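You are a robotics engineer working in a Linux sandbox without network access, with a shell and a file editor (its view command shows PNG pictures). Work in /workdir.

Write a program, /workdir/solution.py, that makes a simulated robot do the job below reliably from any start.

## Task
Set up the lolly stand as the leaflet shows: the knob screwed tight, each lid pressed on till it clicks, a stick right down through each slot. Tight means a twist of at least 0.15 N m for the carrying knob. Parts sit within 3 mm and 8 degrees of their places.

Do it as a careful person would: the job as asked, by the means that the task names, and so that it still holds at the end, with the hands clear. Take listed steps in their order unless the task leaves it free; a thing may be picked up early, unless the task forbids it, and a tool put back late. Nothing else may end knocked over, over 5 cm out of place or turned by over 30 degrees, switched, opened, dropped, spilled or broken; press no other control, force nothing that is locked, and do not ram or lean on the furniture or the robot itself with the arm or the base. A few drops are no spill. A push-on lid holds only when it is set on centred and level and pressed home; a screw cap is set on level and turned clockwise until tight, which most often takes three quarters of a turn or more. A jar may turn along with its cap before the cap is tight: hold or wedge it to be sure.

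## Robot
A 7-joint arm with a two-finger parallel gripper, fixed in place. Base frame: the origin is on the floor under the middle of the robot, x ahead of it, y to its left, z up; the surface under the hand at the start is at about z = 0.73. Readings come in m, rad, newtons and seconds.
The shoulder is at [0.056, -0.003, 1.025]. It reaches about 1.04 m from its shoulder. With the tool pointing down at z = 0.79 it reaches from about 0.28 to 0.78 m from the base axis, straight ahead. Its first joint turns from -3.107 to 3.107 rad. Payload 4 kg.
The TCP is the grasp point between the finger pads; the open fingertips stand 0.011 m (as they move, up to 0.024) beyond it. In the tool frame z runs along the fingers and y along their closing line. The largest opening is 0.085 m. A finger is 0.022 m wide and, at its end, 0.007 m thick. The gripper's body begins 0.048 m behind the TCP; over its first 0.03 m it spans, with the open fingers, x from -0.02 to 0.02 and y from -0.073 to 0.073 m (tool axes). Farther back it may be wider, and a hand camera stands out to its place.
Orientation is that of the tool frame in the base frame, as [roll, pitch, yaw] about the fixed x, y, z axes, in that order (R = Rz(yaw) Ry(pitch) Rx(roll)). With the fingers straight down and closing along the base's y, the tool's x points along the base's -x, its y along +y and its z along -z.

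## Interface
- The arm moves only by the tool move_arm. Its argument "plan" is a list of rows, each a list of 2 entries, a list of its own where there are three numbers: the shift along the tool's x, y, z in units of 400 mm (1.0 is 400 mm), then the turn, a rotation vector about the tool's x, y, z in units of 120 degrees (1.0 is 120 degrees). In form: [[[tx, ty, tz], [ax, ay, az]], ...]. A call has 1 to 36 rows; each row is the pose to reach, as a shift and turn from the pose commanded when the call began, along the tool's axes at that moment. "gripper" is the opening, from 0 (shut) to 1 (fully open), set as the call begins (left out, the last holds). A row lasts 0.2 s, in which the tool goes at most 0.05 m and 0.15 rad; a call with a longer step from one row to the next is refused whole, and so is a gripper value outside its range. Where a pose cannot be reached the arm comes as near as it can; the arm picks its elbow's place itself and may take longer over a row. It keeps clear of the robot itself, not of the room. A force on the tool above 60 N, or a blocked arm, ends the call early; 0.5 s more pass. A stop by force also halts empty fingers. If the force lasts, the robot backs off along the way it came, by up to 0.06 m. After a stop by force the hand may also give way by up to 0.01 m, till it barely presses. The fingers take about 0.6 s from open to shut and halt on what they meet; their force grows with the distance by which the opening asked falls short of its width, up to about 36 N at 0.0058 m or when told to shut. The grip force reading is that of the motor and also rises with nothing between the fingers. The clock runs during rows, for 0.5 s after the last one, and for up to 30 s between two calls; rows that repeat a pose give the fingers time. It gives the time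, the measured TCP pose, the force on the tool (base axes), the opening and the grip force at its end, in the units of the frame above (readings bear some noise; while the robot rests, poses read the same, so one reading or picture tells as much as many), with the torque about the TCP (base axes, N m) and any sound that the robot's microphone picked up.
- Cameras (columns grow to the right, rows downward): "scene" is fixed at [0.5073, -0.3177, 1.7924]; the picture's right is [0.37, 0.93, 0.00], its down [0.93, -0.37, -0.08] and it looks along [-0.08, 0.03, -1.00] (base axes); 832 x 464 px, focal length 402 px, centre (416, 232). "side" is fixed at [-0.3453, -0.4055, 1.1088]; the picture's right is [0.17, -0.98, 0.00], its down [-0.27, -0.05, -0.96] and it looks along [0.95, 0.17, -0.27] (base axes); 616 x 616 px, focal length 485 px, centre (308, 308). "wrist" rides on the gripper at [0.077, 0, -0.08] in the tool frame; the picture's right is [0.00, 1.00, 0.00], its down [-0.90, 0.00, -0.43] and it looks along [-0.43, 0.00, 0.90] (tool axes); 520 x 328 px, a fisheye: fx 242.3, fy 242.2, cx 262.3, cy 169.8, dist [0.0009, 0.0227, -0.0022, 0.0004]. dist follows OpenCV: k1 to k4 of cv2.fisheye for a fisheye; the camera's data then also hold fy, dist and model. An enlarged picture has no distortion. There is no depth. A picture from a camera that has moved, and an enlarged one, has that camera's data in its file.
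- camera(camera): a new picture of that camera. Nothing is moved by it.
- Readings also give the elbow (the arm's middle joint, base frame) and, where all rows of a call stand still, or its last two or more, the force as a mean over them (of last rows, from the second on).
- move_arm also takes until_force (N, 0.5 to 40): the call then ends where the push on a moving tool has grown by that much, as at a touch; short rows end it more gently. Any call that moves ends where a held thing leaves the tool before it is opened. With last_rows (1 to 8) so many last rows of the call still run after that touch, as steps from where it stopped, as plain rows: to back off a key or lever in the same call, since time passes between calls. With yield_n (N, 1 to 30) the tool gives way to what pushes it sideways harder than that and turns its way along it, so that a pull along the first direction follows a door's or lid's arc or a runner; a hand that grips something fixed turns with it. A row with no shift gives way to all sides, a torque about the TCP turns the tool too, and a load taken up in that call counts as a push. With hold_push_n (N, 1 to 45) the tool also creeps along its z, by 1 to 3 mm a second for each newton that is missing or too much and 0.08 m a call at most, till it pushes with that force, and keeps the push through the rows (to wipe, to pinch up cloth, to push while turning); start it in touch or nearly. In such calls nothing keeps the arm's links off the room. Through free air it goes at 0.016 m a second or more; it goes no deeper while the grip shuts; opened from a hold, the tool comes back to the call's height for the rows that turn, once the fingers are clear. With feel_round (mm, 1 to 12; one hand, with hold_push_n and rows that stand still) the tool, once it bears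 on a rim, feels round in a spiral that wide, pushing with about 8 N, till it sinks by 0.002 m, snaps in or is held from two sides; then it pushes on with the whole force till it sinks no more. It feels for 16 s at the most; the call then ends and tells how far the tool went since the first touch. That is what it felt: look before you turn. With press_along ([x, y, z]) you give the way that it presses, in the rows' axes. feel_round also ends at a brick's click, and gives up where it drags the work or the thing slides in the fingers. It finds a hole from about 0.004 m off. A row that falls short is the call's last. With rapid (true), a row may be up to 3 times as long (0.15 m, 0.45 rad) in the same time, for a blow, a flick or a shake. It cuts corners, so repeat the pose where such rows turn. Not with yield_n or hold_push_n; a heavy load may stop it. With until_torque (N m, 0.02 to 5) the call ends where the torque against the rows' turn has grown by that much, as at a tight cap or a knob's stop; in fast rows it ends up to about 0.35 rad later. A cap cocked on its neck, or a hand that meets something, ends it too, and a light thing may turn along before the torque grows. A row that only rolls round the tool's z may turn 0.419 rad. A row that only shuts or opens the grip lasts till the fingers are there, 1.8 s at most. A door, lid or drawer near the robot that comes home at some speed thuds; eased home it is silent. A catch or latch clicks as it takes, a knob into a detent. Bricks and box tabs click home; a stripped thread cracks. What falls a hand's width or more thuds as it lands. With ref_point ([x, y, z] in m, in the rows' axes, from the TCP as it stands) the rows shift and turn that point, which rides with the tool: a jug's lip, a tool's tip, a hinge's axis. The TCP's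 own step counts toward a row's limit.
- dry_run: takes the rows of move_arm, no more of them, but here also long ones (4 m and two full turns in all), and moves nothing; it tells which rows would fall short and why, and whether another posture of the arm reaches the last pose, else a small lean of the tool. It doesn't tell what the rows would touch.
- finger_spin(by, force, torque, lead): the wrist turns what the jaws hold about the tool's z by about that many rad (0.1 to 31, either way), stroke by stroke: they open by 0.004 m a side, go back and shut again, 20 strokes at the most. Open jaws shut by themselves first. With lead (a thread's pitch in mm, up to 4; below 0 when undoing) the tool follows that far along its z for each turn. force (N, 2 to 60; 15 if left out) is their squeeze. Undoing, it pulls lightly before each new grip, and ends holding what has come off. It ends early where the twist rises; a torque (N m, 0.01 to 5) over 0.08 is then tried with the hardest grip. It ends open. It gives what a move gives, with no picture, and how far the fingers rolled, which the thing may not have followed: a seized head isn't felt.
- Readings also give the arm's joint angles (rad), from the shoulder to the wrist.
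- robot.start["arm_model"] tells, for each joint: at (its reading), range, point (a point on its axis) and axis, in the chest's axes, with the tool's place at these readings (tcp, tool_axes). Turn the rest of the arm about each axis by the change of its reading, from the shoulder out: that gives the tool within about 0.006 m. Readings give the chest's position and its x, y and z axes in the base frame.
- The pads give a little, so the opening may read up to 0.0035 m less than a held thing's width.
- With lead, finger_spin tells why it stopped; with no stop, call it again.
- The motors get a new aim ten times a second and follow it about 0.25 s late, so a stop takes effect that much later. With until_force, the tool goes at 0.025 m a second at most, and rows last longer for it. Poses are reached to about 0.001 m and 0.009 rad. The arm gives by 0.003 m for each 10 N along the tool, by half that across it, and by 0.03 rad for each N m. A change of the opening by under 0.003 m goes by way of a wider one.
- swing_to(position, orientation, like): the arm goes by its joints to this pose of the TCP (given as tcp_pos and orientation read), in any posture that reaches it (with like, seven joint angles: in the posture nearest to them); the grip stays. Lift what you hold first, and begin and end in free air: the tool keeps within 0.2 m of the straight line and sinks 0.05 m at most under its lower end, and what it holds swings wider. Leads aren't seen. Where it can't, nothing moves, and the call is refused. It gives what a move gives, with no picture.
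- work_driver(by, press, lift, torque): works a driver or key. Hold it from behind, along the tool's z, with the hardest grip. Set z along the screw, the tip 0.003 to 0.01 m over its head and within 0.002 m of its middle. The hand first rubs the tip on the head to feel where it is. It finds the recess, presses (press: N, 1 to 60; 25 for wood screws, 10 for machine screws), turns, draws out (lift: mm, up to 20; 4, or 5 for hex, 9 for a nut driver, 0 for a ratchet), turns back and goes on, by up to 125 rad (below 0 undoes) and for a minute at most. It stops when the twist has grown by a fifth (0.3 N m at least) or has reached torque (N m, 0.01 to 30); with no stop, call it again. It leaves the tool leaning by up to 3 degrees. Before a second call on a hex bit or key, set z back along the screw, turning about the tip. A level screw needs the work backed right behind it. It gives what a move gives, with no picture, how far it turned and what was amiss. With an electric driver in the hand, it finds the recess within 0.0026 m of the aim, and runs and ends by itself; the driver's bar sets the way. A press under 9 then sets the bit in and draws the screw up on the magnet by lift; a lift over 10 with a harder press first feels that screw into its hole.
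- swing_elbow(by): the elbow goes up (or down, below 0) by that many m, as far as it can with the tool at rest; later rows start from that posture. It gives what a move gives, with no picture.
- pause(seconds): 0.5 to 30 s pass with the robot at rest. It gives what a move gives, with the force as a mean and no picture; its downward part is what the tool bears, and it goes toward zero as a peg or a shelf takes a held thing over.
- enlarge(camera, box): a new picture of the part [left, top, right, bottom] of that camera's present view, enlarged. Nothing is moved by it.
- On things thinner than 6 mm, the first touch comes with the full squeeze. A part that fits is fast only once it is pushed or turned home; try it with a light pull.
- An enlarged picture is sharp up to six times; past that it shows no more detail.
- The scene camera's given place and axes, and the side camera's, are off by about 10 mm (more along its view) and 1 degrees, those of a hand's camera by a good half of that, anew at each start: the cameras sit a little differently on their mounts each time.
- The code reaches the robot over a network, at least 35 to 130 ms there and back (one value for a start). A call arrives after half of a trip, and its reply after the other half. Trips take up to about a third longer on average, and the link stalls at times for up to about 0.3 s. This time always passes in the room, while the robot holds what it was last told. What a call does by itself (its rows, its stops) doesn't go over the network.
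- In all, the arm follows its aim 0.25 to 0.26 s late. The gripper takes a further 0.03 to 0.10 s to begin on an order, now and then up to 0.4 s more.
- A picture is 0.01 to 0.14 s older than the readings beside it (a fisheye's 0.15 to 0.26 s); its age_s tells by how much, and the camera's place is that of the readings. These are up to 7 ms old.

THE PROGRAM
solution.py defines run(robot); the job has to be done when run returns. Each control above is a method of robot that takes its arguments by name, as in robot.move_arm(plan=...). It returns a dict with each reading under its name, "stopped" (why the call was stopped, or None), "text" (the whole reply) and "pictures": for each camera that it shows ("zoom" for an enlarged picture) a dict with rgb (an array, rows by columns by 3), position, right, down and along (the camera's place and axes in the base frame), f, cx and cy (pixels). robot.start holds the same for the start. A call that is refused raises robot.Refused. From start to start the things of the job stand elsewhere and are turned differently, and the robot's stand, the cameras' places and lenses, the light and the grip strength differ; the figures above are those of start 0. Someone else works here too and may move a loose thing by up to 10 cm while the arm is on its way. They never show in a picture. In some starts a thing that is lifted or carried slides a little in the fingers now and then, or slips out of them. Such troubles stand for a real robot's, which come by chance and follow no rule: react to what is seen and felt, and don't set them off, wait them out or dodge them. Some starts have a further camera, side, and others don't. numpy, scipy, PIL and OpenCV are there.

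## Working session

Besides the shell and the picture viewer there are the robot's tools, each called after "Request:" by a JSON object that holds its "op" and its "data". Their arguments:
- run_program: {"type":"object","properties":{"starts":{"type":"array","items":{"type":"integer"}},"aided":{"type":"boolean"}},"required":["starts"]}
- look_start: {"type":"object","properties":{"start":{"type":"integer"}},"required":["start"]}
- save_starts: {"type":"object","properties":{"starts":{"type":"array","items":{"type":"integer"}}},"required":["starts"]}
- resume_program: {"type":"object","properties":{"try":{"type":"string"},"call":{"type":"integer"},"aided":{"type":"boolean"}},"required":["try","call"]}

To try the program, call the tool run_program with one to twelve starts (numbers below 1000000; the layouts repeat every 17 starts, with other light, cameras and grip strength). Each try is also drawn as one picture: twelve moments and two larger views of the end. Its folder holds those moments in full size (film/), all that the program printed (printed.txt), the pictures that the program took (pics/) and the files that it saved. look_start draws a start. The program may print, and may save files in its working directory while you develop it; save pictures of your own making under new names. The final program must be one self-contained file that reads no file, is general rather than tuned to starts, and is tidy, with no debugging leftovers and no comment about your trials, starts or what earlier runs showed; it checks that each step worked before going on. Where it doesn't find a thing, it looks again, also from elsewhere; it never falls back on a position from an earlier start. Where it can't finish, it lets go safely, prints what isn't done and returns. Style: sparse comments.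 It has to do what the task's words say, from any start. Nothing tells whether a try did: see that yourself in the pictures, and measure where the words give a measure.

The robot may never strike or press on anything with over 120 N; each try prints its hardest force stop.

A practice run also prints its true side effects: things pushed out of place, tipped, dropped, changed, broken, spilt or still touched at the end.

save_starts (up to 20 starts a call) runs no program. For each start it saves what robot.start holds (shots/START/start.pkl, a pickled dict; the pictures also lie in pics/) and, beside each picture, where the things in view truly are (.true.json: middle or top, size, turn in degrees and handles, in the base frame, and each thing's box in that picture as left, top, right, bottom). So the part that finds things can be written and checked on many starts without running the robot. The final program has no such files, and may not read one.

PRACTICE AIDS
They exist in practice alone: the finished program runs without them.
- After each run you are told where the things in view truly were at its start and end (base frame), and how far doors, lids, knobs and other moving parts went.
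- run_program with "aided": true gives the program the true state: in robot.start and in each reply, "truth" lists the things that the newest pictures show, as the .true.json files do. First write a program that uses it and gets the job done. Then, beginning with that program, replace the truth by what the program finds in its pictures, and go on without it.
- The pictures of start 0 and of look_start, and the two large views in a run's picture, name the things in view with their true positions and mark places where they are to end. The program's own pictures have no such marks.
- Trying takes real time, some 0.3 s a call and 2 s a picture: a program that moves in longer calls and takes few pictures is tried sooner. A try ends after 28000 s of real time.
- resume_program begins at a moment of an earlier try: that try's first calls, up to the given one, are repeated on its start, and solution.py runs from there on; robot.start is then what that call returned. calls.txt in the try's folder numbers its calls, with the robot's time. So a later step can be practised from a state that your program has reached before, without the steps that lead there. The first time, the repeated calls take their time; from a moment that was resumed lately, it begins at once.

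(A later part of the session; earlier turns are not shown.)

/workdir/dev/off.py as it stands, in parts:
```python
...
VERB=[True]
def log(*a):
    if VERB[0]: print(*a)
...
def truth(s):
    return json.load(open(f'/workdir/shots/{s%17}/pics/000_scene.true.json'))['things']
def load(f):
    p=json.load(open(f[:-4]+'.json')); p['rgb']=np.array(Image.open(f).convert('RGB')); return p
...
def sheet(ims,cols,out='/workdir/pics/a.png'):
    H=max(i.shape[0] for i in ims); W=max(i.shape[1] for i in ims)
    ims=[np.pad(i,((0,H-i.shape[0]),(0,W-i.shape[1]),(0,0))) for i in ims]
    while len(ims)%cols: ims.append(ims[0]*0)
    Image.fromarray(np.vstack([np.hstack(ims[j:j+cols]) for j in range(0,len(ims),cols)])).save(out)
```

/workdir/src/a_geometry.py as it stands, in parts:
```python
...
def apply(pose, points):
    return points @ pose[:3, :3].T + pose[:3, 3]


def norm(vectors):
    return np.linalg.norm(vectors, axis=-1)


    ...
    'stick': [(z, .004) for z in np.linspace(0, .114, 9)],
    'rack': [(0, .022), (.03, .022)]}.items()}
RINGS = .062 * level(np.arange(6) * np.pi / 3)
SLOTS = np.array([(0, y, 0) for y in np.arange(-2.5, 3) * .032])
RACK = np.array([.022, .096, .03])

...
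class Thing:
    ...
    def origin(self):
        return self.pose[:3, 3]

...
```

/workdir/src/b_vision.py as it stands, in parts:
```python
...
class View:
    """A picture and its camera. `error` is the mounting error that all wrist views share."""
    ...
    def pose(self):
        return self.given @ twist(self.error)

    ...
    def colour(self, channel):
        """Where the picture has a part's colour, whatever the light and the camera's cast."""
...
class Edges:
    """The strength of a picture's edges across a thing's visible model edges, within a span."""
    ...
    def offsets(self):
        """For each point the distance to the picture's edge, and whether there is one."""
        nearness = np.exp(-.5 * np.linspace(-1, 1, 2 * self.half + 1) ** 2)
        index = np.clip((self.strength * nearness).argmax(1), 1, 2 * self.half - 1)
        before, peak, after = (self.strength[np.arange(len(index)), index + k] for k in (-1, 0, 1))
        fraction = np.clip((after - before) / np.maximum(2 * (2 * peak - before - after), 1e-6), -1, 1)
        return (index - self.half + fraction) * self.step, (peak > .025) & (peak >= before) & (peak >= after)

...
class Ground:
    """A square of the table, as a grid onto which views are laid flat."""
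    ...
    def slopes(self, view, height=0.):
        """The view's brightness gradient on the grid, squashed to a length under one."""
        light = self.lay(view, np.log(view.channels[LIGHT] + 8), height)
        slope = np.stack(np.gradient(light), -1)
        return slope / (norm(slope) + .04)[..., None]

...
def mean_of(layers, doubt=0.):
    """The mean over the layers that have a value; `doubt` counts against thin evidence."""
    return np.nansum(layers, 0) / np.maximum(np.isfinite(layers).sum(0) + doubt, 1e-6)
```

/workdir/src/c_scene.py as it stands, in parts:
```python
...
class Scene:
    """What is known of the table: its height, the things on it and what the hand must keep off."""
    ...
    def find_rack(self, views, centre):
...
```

View /workdir/pics/a.png

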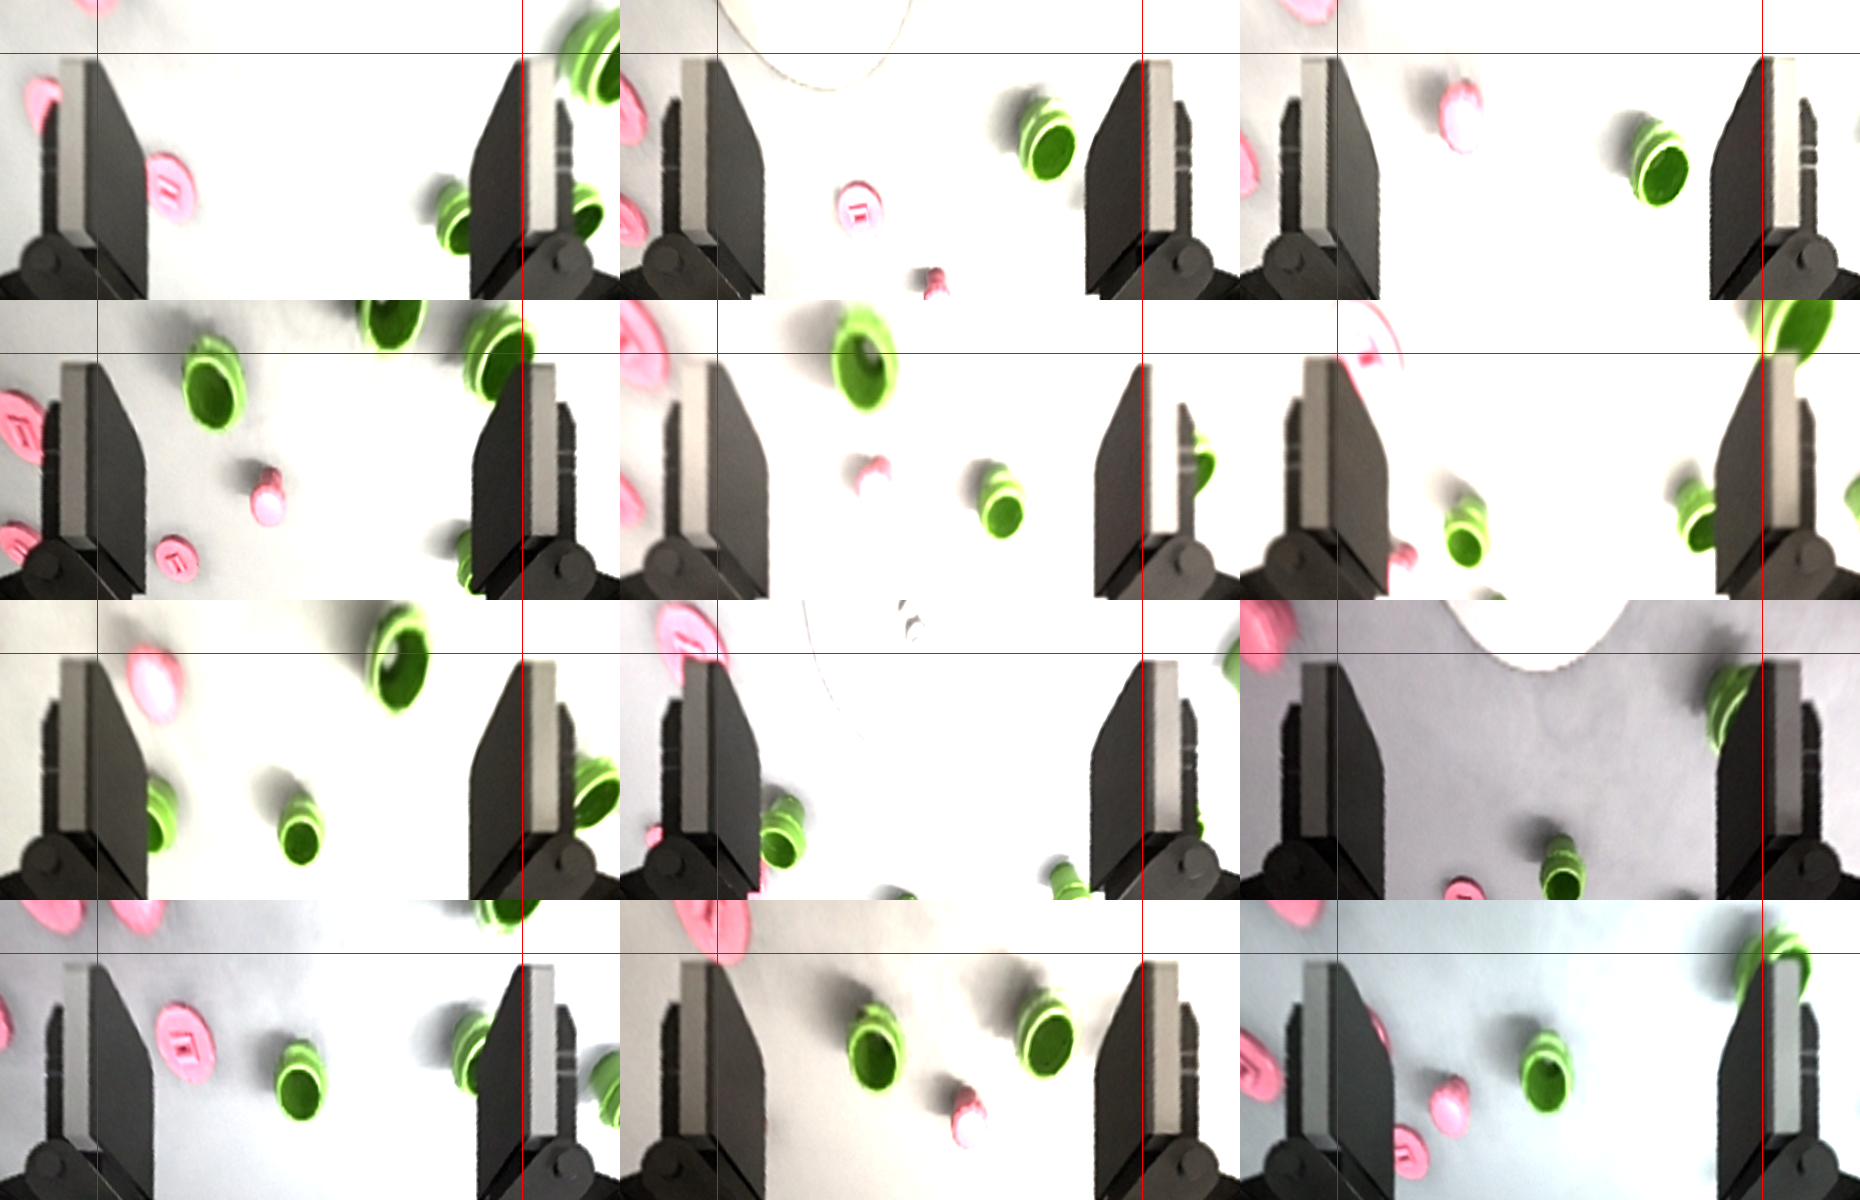

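```bash
cd /workdir; cat > dev/t5.py <<'E'
exec(open('/workdir/dev/off.py').read())
VERB[0]=False
cal=pickle.load(open('dev/cal9.pkl','rb')); ims=[]
for s in (1,3,8,9,12):
    L=pickle.load(open(f'runs/009_start{s}/log.pkl','rb')); sc=Scene(); sc.error[:],sc.table,hp,C=cal[s]
    F=[View(l['pic'],sc.error) for l in L if 'dist' in l['pic']]
    r=sc.find_rack(F,C)
    st=np.array([t['centre'][:2] for t in truth(s) if 'stick' in t['name']]); print(s, r.origin[:2]-st.mean(0), np.degrees(r.yaw),[t['yaw'] for t in truth(s) if 'stick' in t['name']][0])
    # offsets per side of top / bottom outline
    A=[];b=[]
    for v in F:
        e=Edges(v,r,[],.006); o,ok=e.offsets(); P=apply(inv(r.pose),e.points); n=e.across@r.pose[:3,:3]
        for p,nn,oo in zip(P[ok],n[ok],o[ok]):
            side=abs(abs(p[0])-RACK[0])<1e-5
            A.append([nn[0],nn[1],nn[0]*np.sign(p[0])*side,nn[1]*np.sign(p[1])*(not side),nn[2]*(p[2]>.01),np.cross(p,nn)[2]]); b.append(oo)
    A=np.array(A);b=np.array(b); w=np.ones(len(b))
    for i in range(10): x=np.linalg.lstsq(A*w[:,None],b*w,rcond=None)[0]; w=1/np.sqrt(1+((A@x-b)/.0005)**2)
    print('   ',x*1e3)
    g=Ground(C,sc.table)
    lay=[np.stack([g.lay(v,v.rgb[...,c]) for c in range(3)],-1) for v in F]
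    ims.append(np.nan_to_num(np.nanmedian(lay,0)).astype(np.uint8))
    sl=mean_of([g.slopes(v) for v in F],.5); ims.append(np.dstack([sl*127+127,norm(sl)*255]).astype(np.uint8))
    if s==1: ims+=[(F[0].colour(c)[...,None]*F[0].raw).astype(np.uint8) for c in (PINK,WOOD)]
sheet(ims,4)
E
python3 dev/t5.py 2>&1 | grep -v -i warn
```

```text
  ims.append(np.nan_to_num(np.nanmedian(lay,0)).astype(np.uint8))
1 [ 0.0018 -0.0015] 175.94533676484866 -5.0
    [  0.4592  -0.512    1.6114  -0.5958   5.3536 -22.7558]
Traceback (most recent call last):
  File "/workdir/dev/t5.py", line 8, in <module>
    st=np.array([t['centre'][:2] for t in truth(s) if 'stick' in t['name']]); print(s, r.origin[:2]-st.mean(0), np.degrees(r.yaw),[t['yaw'] for t in truth(s) if 'stick' in t['name']][0])
                                                                                       ^^^^^^^^
AttributeError: 'NoneType' object has no attribute 'origin'
```

View /workdir/pics/a.png

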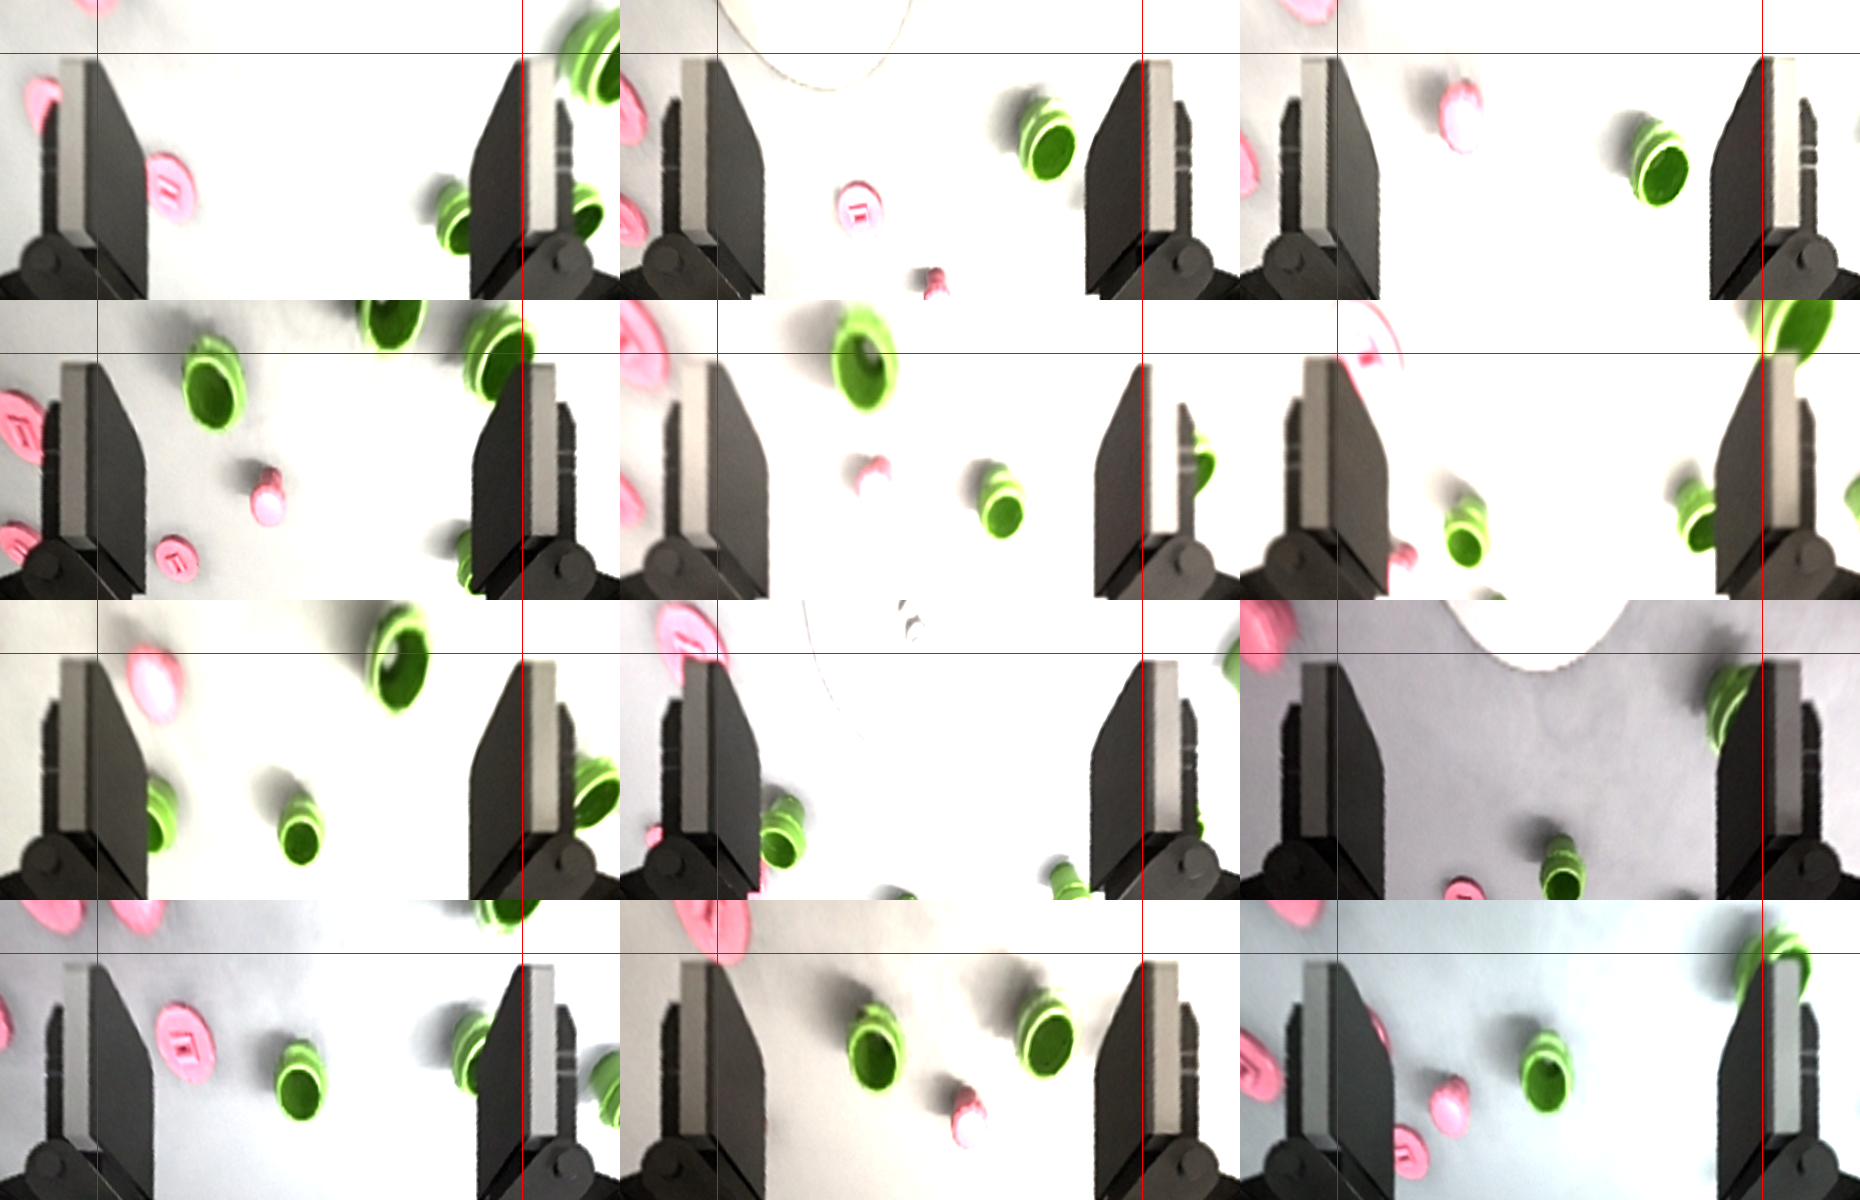

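```bash
cd /workdir; sed -i 's/RACK = np.array(\[.022, .096, .03\])/RACK = np.array([.024, .096, .035])/; s/(.03, .022)\]}/(.035, .024)]}/' src/a_geometry.py; python3 dev/t5.py 2>&1 | grep -v -i -e warn -e nanmed
```

```text
1 [ 0.0013 -0.0009] 174.66985172063272 -5.0
    [-0.0257 -0.0255 -0.2946 -0.5728  0.3892 -0.5764]
3 [-0.0003 -0.0017] 179.36464849019475 -1.0
    [-0.1241  0.4622 -0.2886 -0.7635 -0.0608  0.234 ]
8 [ 0.0009 -0.0016] 6.920937718359734 7.0
    [ 0.2615  1.9512 -1.347  -2.6342  6.2032 -0.7249]
9 [ 0.0003 -0.0005] 3.5280474134652464 3.0
    [ 0.1038  0.3761 -0.3625 -0.7484  1.6046 -0.2358]
12 [-0.     -0.0019] 146.8549634519393 -33.0
    [-0.0421 -0.2847  0.0061 -1.0535  0.2163 -0.3045]
```

View /workdir/pics/a.png

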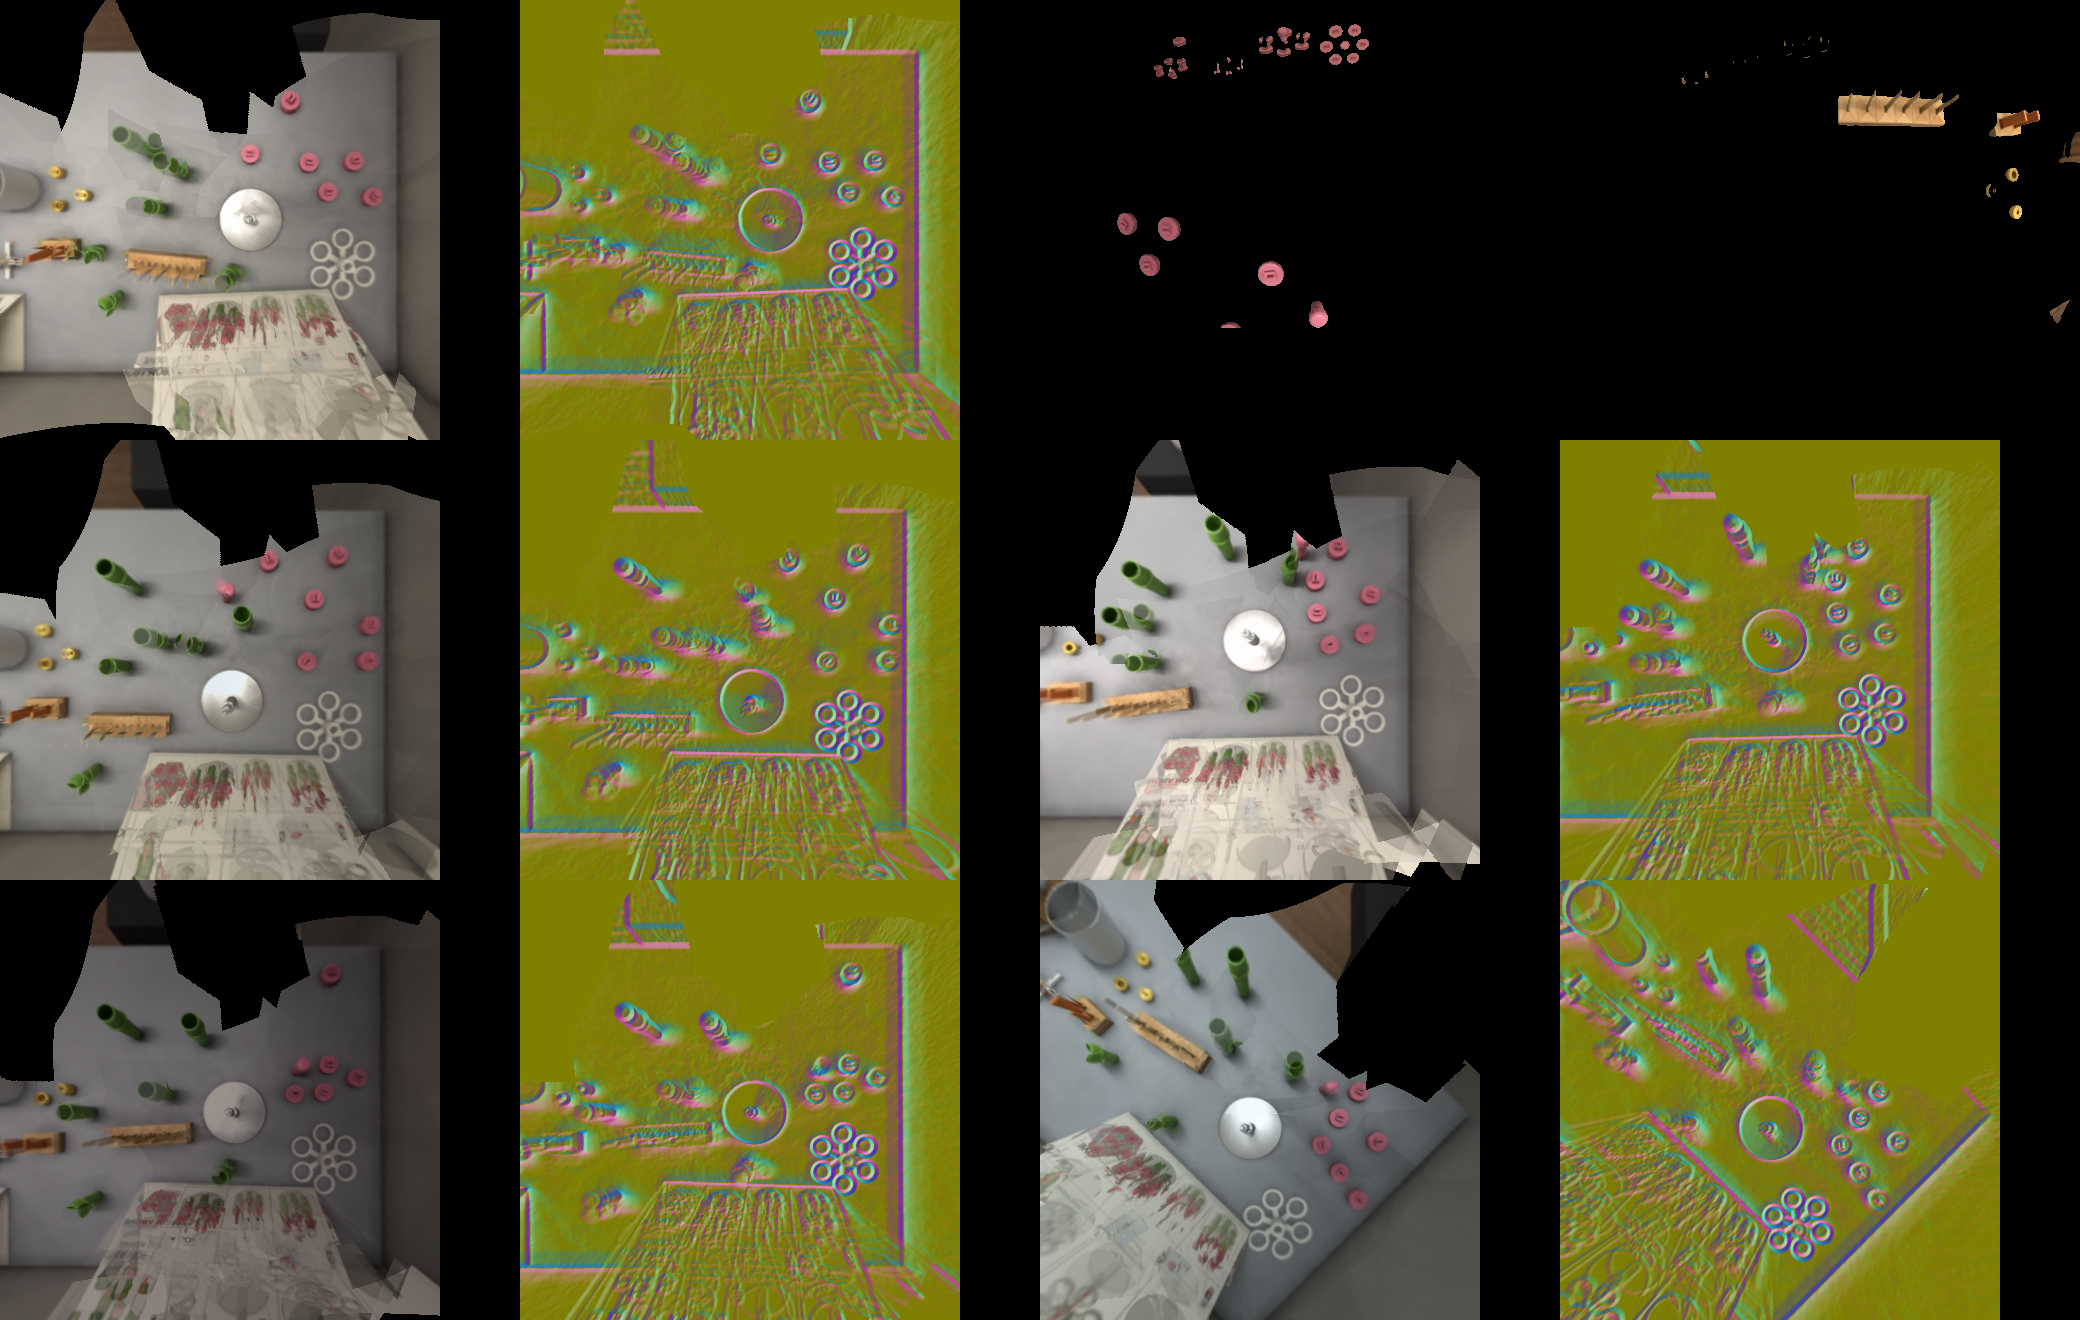

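```bash
cd /workdir; python3 - <<'E'
import pickle,numpy as np
for i in range(17):
    s=pickle.load(open(f'shots/{i}/start.pkl','rb')); print(i,s['chest position'],s['arm_model']['point'][0],s['arm_model']['point'][1][2],np.round(s['chest axes'],4).tolist()[2])
E
grep -h -i -E "spin|rolled" runs/00[5-7]_start4/printed.txt | cut -c1-900 | head -8; grep -h -i "snap" runs/008_start4/printed.txt | cut -c1-400 | head -3
```

```text
0 [-0.0, -0.0001, 1.0249] [0.06, 0.0, -0.1284] 0.0 [0.0, 0.0, 1.0]
1 [0.0, 0.0001, 1.0247] [0.06, 0.0, -0.1284] 0.0 [0.0, 0.0, 1.0]
2 [0.0, 0.0, 1.0248] [0.06, 0.0, -0.1284] 0.0 [0.0, 0.0, 1.0]
3 [-0.0001, -0.0002, 1.0246] [0.06, 0.0, -0.1284] 0.0 [0.0, 0.0, 1.0]
4 [0.0, 0.0002, 1.0248] [0.06, 0.0, -0.1284] 0.0 [0.0, 0.0, 1.0]
5 [0.0, 0.0003, 1.0247] [0.06, 0.0, -0.1284] 0.0 [0.0, 0.0, 1.0]
6 [-0.0001, 0.0, 1.0247] [0.06, 0.0, -0.1284] 0.0 [0.0, 0.0, 1.0]
7 [-0.0002, -0.0, 1.0248] [0.06, 0.0, -0.1284] 0.0 [0.0, 0.0, 1.0]
8 [0.0001, 0.0001, 1.0249] [0.06, 0.0, -0.1284] 0.0 [0.0, 0.0, 1.0]
9 [0.0, 0.0001, 1.0249] [0.06, 0.0, -0.1284] 0.0 [0.0, 0.0, 1.0]
10 [-0.0, -0.0001, 1.0247] [0.06, 0.0, -0.1284] 0.0 [0.0, 0.0, 1.0]
11 [-0.0001, 0.0002, 1.0249] [0.06, 0.0, -0.1284] 0.0 [0.0, 0.0, 1.0]
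12 [0.0, 0.0, 1.0249] [0.06, 0.0, -0.1284] 0.0 [0.0, 0.0, 1.0]
13 [0.0002, 0.0002, 1.0248] [0.06, 0.0, -0.1284] 0.0 [0.0, 0.0, 1.0]
14 [0.0, 0.0001, 1.025] [0.06, 0.0, -0.1284] 0.0 [0.0, 0.0, 1.0]
15 [0.0, 0.0001, 1.0249] [0.06, 0.0, -0.1284] 0.0 [0.0, 0.0, 1.0]
16 [-0.0001, 0.0003, 1.0248] [0.06, 0.0, -0.1284] 0.0 [0.0, 0.0, 1.0]
spin 117.9 [0.6385, 0.0058, 0.8764] d [-1.6  0.9 -1.2] F [-0.6, 0.6, -0.2] M [0.03, -0.03, -0.04] w 0.0471 0.1 None {'mean force': [-0.12, 0.49, -0.27], 'fingers rolled': 15.882, 'strokes': 6}
fingers rolled: 15.882
spin 177.2 [0.6385, 0.0048, 0.8754] d [ 0. -1. -1.] F [-0.1, 0.5, -0.6] M [0.03, 0.02, 0.01] w 0.0471 0.0 None {'mean force': [-0.01, -0.18, -0.1], 'fingers rolled': 12.566, 'strokes': 5}
fingers rolled: 12.566
spin 244.4 [0.6392, 0.0046, 0.8756] d [ 0.7 -0.2  0.2] F [-0.1, -1.1, 0.6] M [0.0, -0.03, -0.01] w 0.0471 0.1 None {'mean force': [-0.15, -0.22, -0.15], 'fingers rolled': 10.437, 'strokes': 6}
fingers rolled: 10.437
spin 256.4 [0.639, 0.0043, 0.8757] d [-0.2 -0.3  0.1] F [-0.8, 0.3, -0.7] M [0.0, -0.03, 0.01] w 0.0471 0.0 the twist at the wrist rose to the torque asked for {'mean force': [0.05, 0.17, -0.13], 'fingers rolled': 0.035, 'strokes': 2}
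fingers rolled: 0.035
press 291.8 [0.5783, -0.0064, 0.8259] d [-0.7 -0.9  2.3] F [-2.6, -0.9, 4.8] M [-0.05, 0.01, -0.02] w 0.0436 41.8 None {'heard': 'snap'}
```

```bash
cd /workdir; ls; ls src dev runs; cat src/a_geometry.py
```

```text
dev
dump.py
dump2.py
mont.py
pics
runs
shots
solution.py
src
start0
dev:
cal9.pkl
geo.pkl
geo0.py
hand0.py
lib0.py
lib1.py
mont.py
off.py
room0.py
t1.py
t2.py
t3.py
t4.py
t5.py

runs:
002_start4
003_start4
004_start4
005_start4
006_start4
007_start4
008_start4
009_start0
009_start1
009_start10
009_start11
009_start12
009_start2
009_start3
009_start5
009_start6
009_start7
009_start8
009_start9

src:
a_geometry.py
b_vision.py
c_scene.py
"""Sets up the lolly stand: ring holder, knob, moulds, lids and sticks, in the leaflet's order."""
from itertools import product

import cv2
import numpy as np
from scipy.ndimage import map_coordinates, maximum_filter
from scipy.spatial.transform import Rotation

UP = np.array([0., 0., 1.])


class Unfinished(Exception):
    """A step that could not be done."""


# ---------------------------------------------------------------- frames

def frame(axes=np.eye(3), origin=(0, 0, 0)):
    pose = np.eye(4)
    pose[:3, :3], pose[:3, 3] = axes, origin
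    return pose


def turn(vector):
    return Rotation.from_rotvec(vector).as_matrix()


def rotvec(axes):
    return Rotation.from_matrix(axes).as_rotvec()


def twist(six):
    return frame(turn(six[3:6]), six[:3])


def upright(origin, yaw=0.):
    return frame(turn(yaw * UP), origin)


def raised(pose, by):
    return frame(origin=by * UP) @ pose


def inv(pose):
    return frame(pose[:3, :3].T, -pose[:3, :3].T @ pose[:3, 3])


def apply(pose, points):
    return points @ pose[:3, :3].T + pose[:3, 3]


def norm(vectors):
    return np.linalg.norm(vectors, axis=-1)


def unit(vectors):
    return vectors / np.maximum(norm(vectors), 1e-12)[..., None]


def level(angle):
    return np.stack([np.cos(angle), np.sin(angle), np.zeros_like(angle)], -1)


def bearing(vector):
    return np.arctan2(vector[..., 1], vector[..., 0])


def wrap(angle, period=2 * np.pi):
    return (angle + period / 2) % period - period / 2


def lean(pose):
    return np.arccos(np.clip(pose[2, 2], -1, 1))


def attitude(heading, tilt):
    """Tool axes with the camera's side toward `heading` and the fingers leaning that way by `tilt`."""
    return turn(heading * UP) @ turn([0, -tilt, 0]) @ np.diag([1., -1., -1.])


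# ---------------------------------------------------------------- the hand

MOUNT = frame(attitude(np.pi / 2, 0) @ np.diag([1., -1., -1.]), (.0771, 0, -.0804))
MOUNT[:3, :3] = turn([0, -.445, 0]) @ MOUNT[:3, :3]


def fingertip(width):
    """How far the fingertips stand beyond the TCP."""
    return np.sqrt(.0571 ** 2 - (width / 2 - .0042) ** 2) - .0331


def hand_boxes(width):
    """The hand as boxes in the tool frame, each a low and a high corner."""
    gap, tip = width / 2, fingertip(width)
    finger = np.array([[(-.011, gap, tip - .038), (.011, gap + .007, tip)],
                       [(-.008, gap, tip - .04), (.008, gap + .0145, tip - .006)],
                       [(-.018, gap, tip - .06), (.018, gap + .034, tip - .039)],
                       [(-.018, .01, -.095), (.018, .061 + gap / 3, tip - .06)]])
    body = [[(-.02, -.04, -.075), (.02, .04, -.048)],
            [(-.038, -.04, -.16), (.038, .04, -.075)],
            [(-.058, -.016, -.118), (-.034, .016, -.083)],
            [(.066, -.014, -.113), (.104, .014, -.078)],
            [(.03, -.045, -.162), (.08, .045, -.14)],
            [(-.044, -.044, -.35), (.044, .044, -.16)]]
    return np.concatenate([finger, np.sort(finger * [1, -1, 1], axis=1), body])


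def hand_points(width):
    """Points along the edges of the hand's boxes."""
    points = []
    for low, high in hand_boxes(width):
        pitch = .008 if high[2] > -.1 else .03
        axes = [np.linspace(a, b, int((b - a) / pitch) + 2) for a, b in zip(low, high)]
        grid = np.stack(np.meshgrid(*axes), -1).reshape(-1, 3)
        points.append(grid[((grid == low) | (grid == high)).sum(1) >= 2])
    return np.concatenate(points)


# ---------------------------------------------------------------- the parts

# Radius against height; a part's frame lies in the middle of its foot.
PROFILE = {kind: np.array(nodes).T for kind, nodes in {
    'base': [(0, .078), (.004, .078), (.0041, .0127), (.0565, .0127), (.0566, .009), (.075, .009),
             (.079, .004), (.0935, .004)],
    'holder': [(0, .017), (.022, .017)],
    'knob': [(0, .011), (.015, .011), (.0399, .0076), (.04, .0157), (.0535, .0157), (.058, .011)],
    'mould': [(0, .0138), (.026, .016), (.0528, .0181), (.053, .022), (.0552, .022), (.0554, .0184),
              (.074, .0184), (.075, .0175)],
    'lid': [(0, .022), (.0134, .022), (.0135, .009), (.022, .009)],
    'stick': [(z, .004) for z in np.linspace(0, .114, 9)],
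    'rack': [(0, .022), (.035, .024)]}.items()}
RINGS = .062 * level(np.arange(6) * np.pi / 3)
SLOTS = np.array([(0, y, 0) for y in np.arange(-2.5, 3) * .032])
RACK = np.array([.024, .096, .035])

# What an edge shows in: brightness of either sign, or a colour that is stronger inside.
PLAIN, LIGHT, GREEN, PINK, WOOD = range(5)


def circle(radius, z, channel, count=48, centre=0., side=1, bulge=0.):
    """Edge points as rows of place, tangent, outward direction, channel and rounding."""
    out = level((np.arange(count) + .5) * 2 * np.pi / count)
    return np.c_[out * radius + z * UP + centre, np.cross(UP, out), out * side, [(channel, bulge)] * count]


def segment(start, end, out, channel, count):
    share = np.arange(1, count + 1)[:, None] / (count + 1)
    return np.c_[start + (end - start) * share, [[*unit(end - start), *out, channel, 0]] * count]


def polygon(corners, channel, count, side=1):
    corners = np.array(corners)
    return np.vstack([segment(a, b, side * np.cross(unit(b - a), UP), channel, count)
                      for a, b in zip(corners, np.roll(corners, -1, 0))])


def hexagon(across, z, side=1):
    return polygon(level(np.radians(30 + 60 * np.arange(6))) * across / 3 ** .5 + z * UP, PLAIN, 5, side)


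def rectangle(x, y, z, channel, count):
    return polygon([(x, y, z), (-x, y, z), (-x, -y, z), (x, -y, z)], channel, count)


def flanks(r0, z0, r1, z1, eye, channel, count):
    """The two outlines of a cone as the eye sees them."""
    cosine = (r0 + (r1 - r0) / (z1 - z0) * (eye[2] - z0)) / max(norm(eye[:2]), 1e-6)
    if abs(cosine) > .9:
        return np.zeros((0, 11))
    sides = level(bearing(eye) + np.array([1, -1]) * np.arccos(cosine))
    return np.vstack([segment(out * r0 + z0 * UP, out * r1 + z1 * UP, out, channel, count) for out in sides])


def facing_away(edges, eye, margin=0.):
    return edges[(unit(eye - edges[:, :3]) * edges[:, 6:9]).sum(1) < margin]


def edge_model(kind, eye):
    """The edges that a part shows to an eye, both in the part's frame."""
    if kind == 'base':
        edges = [facing_away(circle(.078, .002, PLAIN, 96), eye, .2), circle(.0127, .0565, PLAIN, 36),
                 circle(.003, .0935, PLAIN, 12), flanks(.0127, .008, .0127, .0565, eye, PLAIN, 10)]
    elif kind == 'holder':
        rings = np.vstack([circle(radius, .0037, PLAIN, 30, centre, side)
                           for centre in RINGS for radius, side in ((.026, 1), (.019, -1))])
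        edges = [facing_away(rings[norm(rings[:, :2]) > .038], eye, .05),
                 facing_away(np.vstack([circle(.017, .022, PLAIN, 24), hexagon(.017, .022, -1)]), eye, .2)]
    elif kind == 'knob':
        edges = [circle(r, z, PINK, 36) for r, z in ((.011, 0), (.0155, .04), (.0155, .0535), (.011, .058))]
        edges += [flanks(.011, 0, .011, .015, eye, PINK, 6), flanks(.011, .015, .0076, .04, eye, PINK, 8),
                  flanks(.0155, .04, .0155, .0535, eye, PINK, 6)]
    elif kind == 'mould':
        edges = [circle(.0138, 0, GREEN), circle(.021, .0542, GREEN, bulge=.001),
                 circle(.0172, .0738, GREEN, bulge=.0012), circle(.0172, .0738, LIGHT, side=-1, bulge=.0012),
                 flanks(.0138, 0, .0181, .053, eye, GREEN, 12), flanks(.0184, .056, .0184, .074, eye, GREEN, 6)]
    elif kind == 'lid':
        edges = [circle(.022, 0, PINK, 64), circle(.022, .0134, PINK, 64),
                 flanks(.022, 0, .022, .0134, eye, PINK, 4)]
    elif kind == 'rack':
        edges = [facing_away(rectangle(*RACK, WOOD, 16), eye),
                 facing_away(rectangle(*RACK[:2], 0, WOOD, 16) * np.repeat([1, 1, -1, 1], [3, 3, 3, 2]), eye)
                 * np.repeat([1, 1, -1, 1], [3, 3, 3, 2])]
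    return np.vstack(edges)


class Thing:
    def __init__(self, kind, pose):
        self.kind, self.pose = kind, pose

    @property
    def origin(self):
        return self.pose[:3, 3]

    @property
    def yaw(self):
        return bearing(self.pose[:3, 0])

    def ball(self):
        """Middle and radius of a ball that holds the thing."""
        heights, radii = PROFILE[self.kind]
        radius = .1 if self.kind in ('holder', 'rack') else np.hypot(radii, heights - heights[-1] / 2).max()
        return apply(self.pose, heights[-1] / 2 * UP), radius

    def contains(self, points):
        local = apply(inv(self.pose), points)
        z, radius = local[..., 2], norm(local[..., :2])
        if self.kind in ('rack', 'stick'):
            half = RACK * [1, 1, .5] if self.kind == 'rack' else np.array([.005, .0015, .057])
            return (abs(local - half[2] * UP) < half - .0003).all(-1)
        inside = radius < np.interp(z, *PROFILE[self.kind], left=0, right=0) - .0003
        if self.kind == 'holder':
            flat = level(wrap(bearing(local), np.pi / 3)) * radius[..., None]
            off = norm(flat - RINGS[0])
            spoke = (abs(flat[..., 1]) < .006) & (radius < .04)
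            inside |= (z > 0) & (z < .0036) & (spoke | (off > .019) & (off < .026))
        return inside

    def blocks(self, points, ways, length):
        """Which rays, from points along unit ways, pass through the thing."""
        middle, radius = self.ball()
        nearest = ((middle - points) * ways).sum(1)
        near = (norm(points + ways * nearest[:, None] - middle) < radius) & (nearest > -radius)
        steps = nearest[near, None] + np.linspace(-radius, radius, 64)
        inside = self.contains(points[near, None] + ways[near, None] * steps[..., None])
        near[near] = (inside & (steps > .001) & (steps < length)).any(1)
        return near

    def columns(self):
        """Upright cylinders that cover the thing, as rows of x, y, top and radius."""
        nodes = [(0, 0, z, r) for z, r in PROFILE[self.kind].T]
        if self.kind == 'holder':
            nodes += [(x, y, .004, .026) for x, y, _ in RINGS]
        if self.kind == 'rack':
            nodes = [(0, y, RACK[2], .027) for _, y, _ in SLOTS]
        nodes = np.array(nodes)
        return np.c_[apply(self.pose, nodes[:, :3]) + np.outer(nodes[:, 3] * np.sin(lean(self.pose)), UP), nodes[:, 3]]
```

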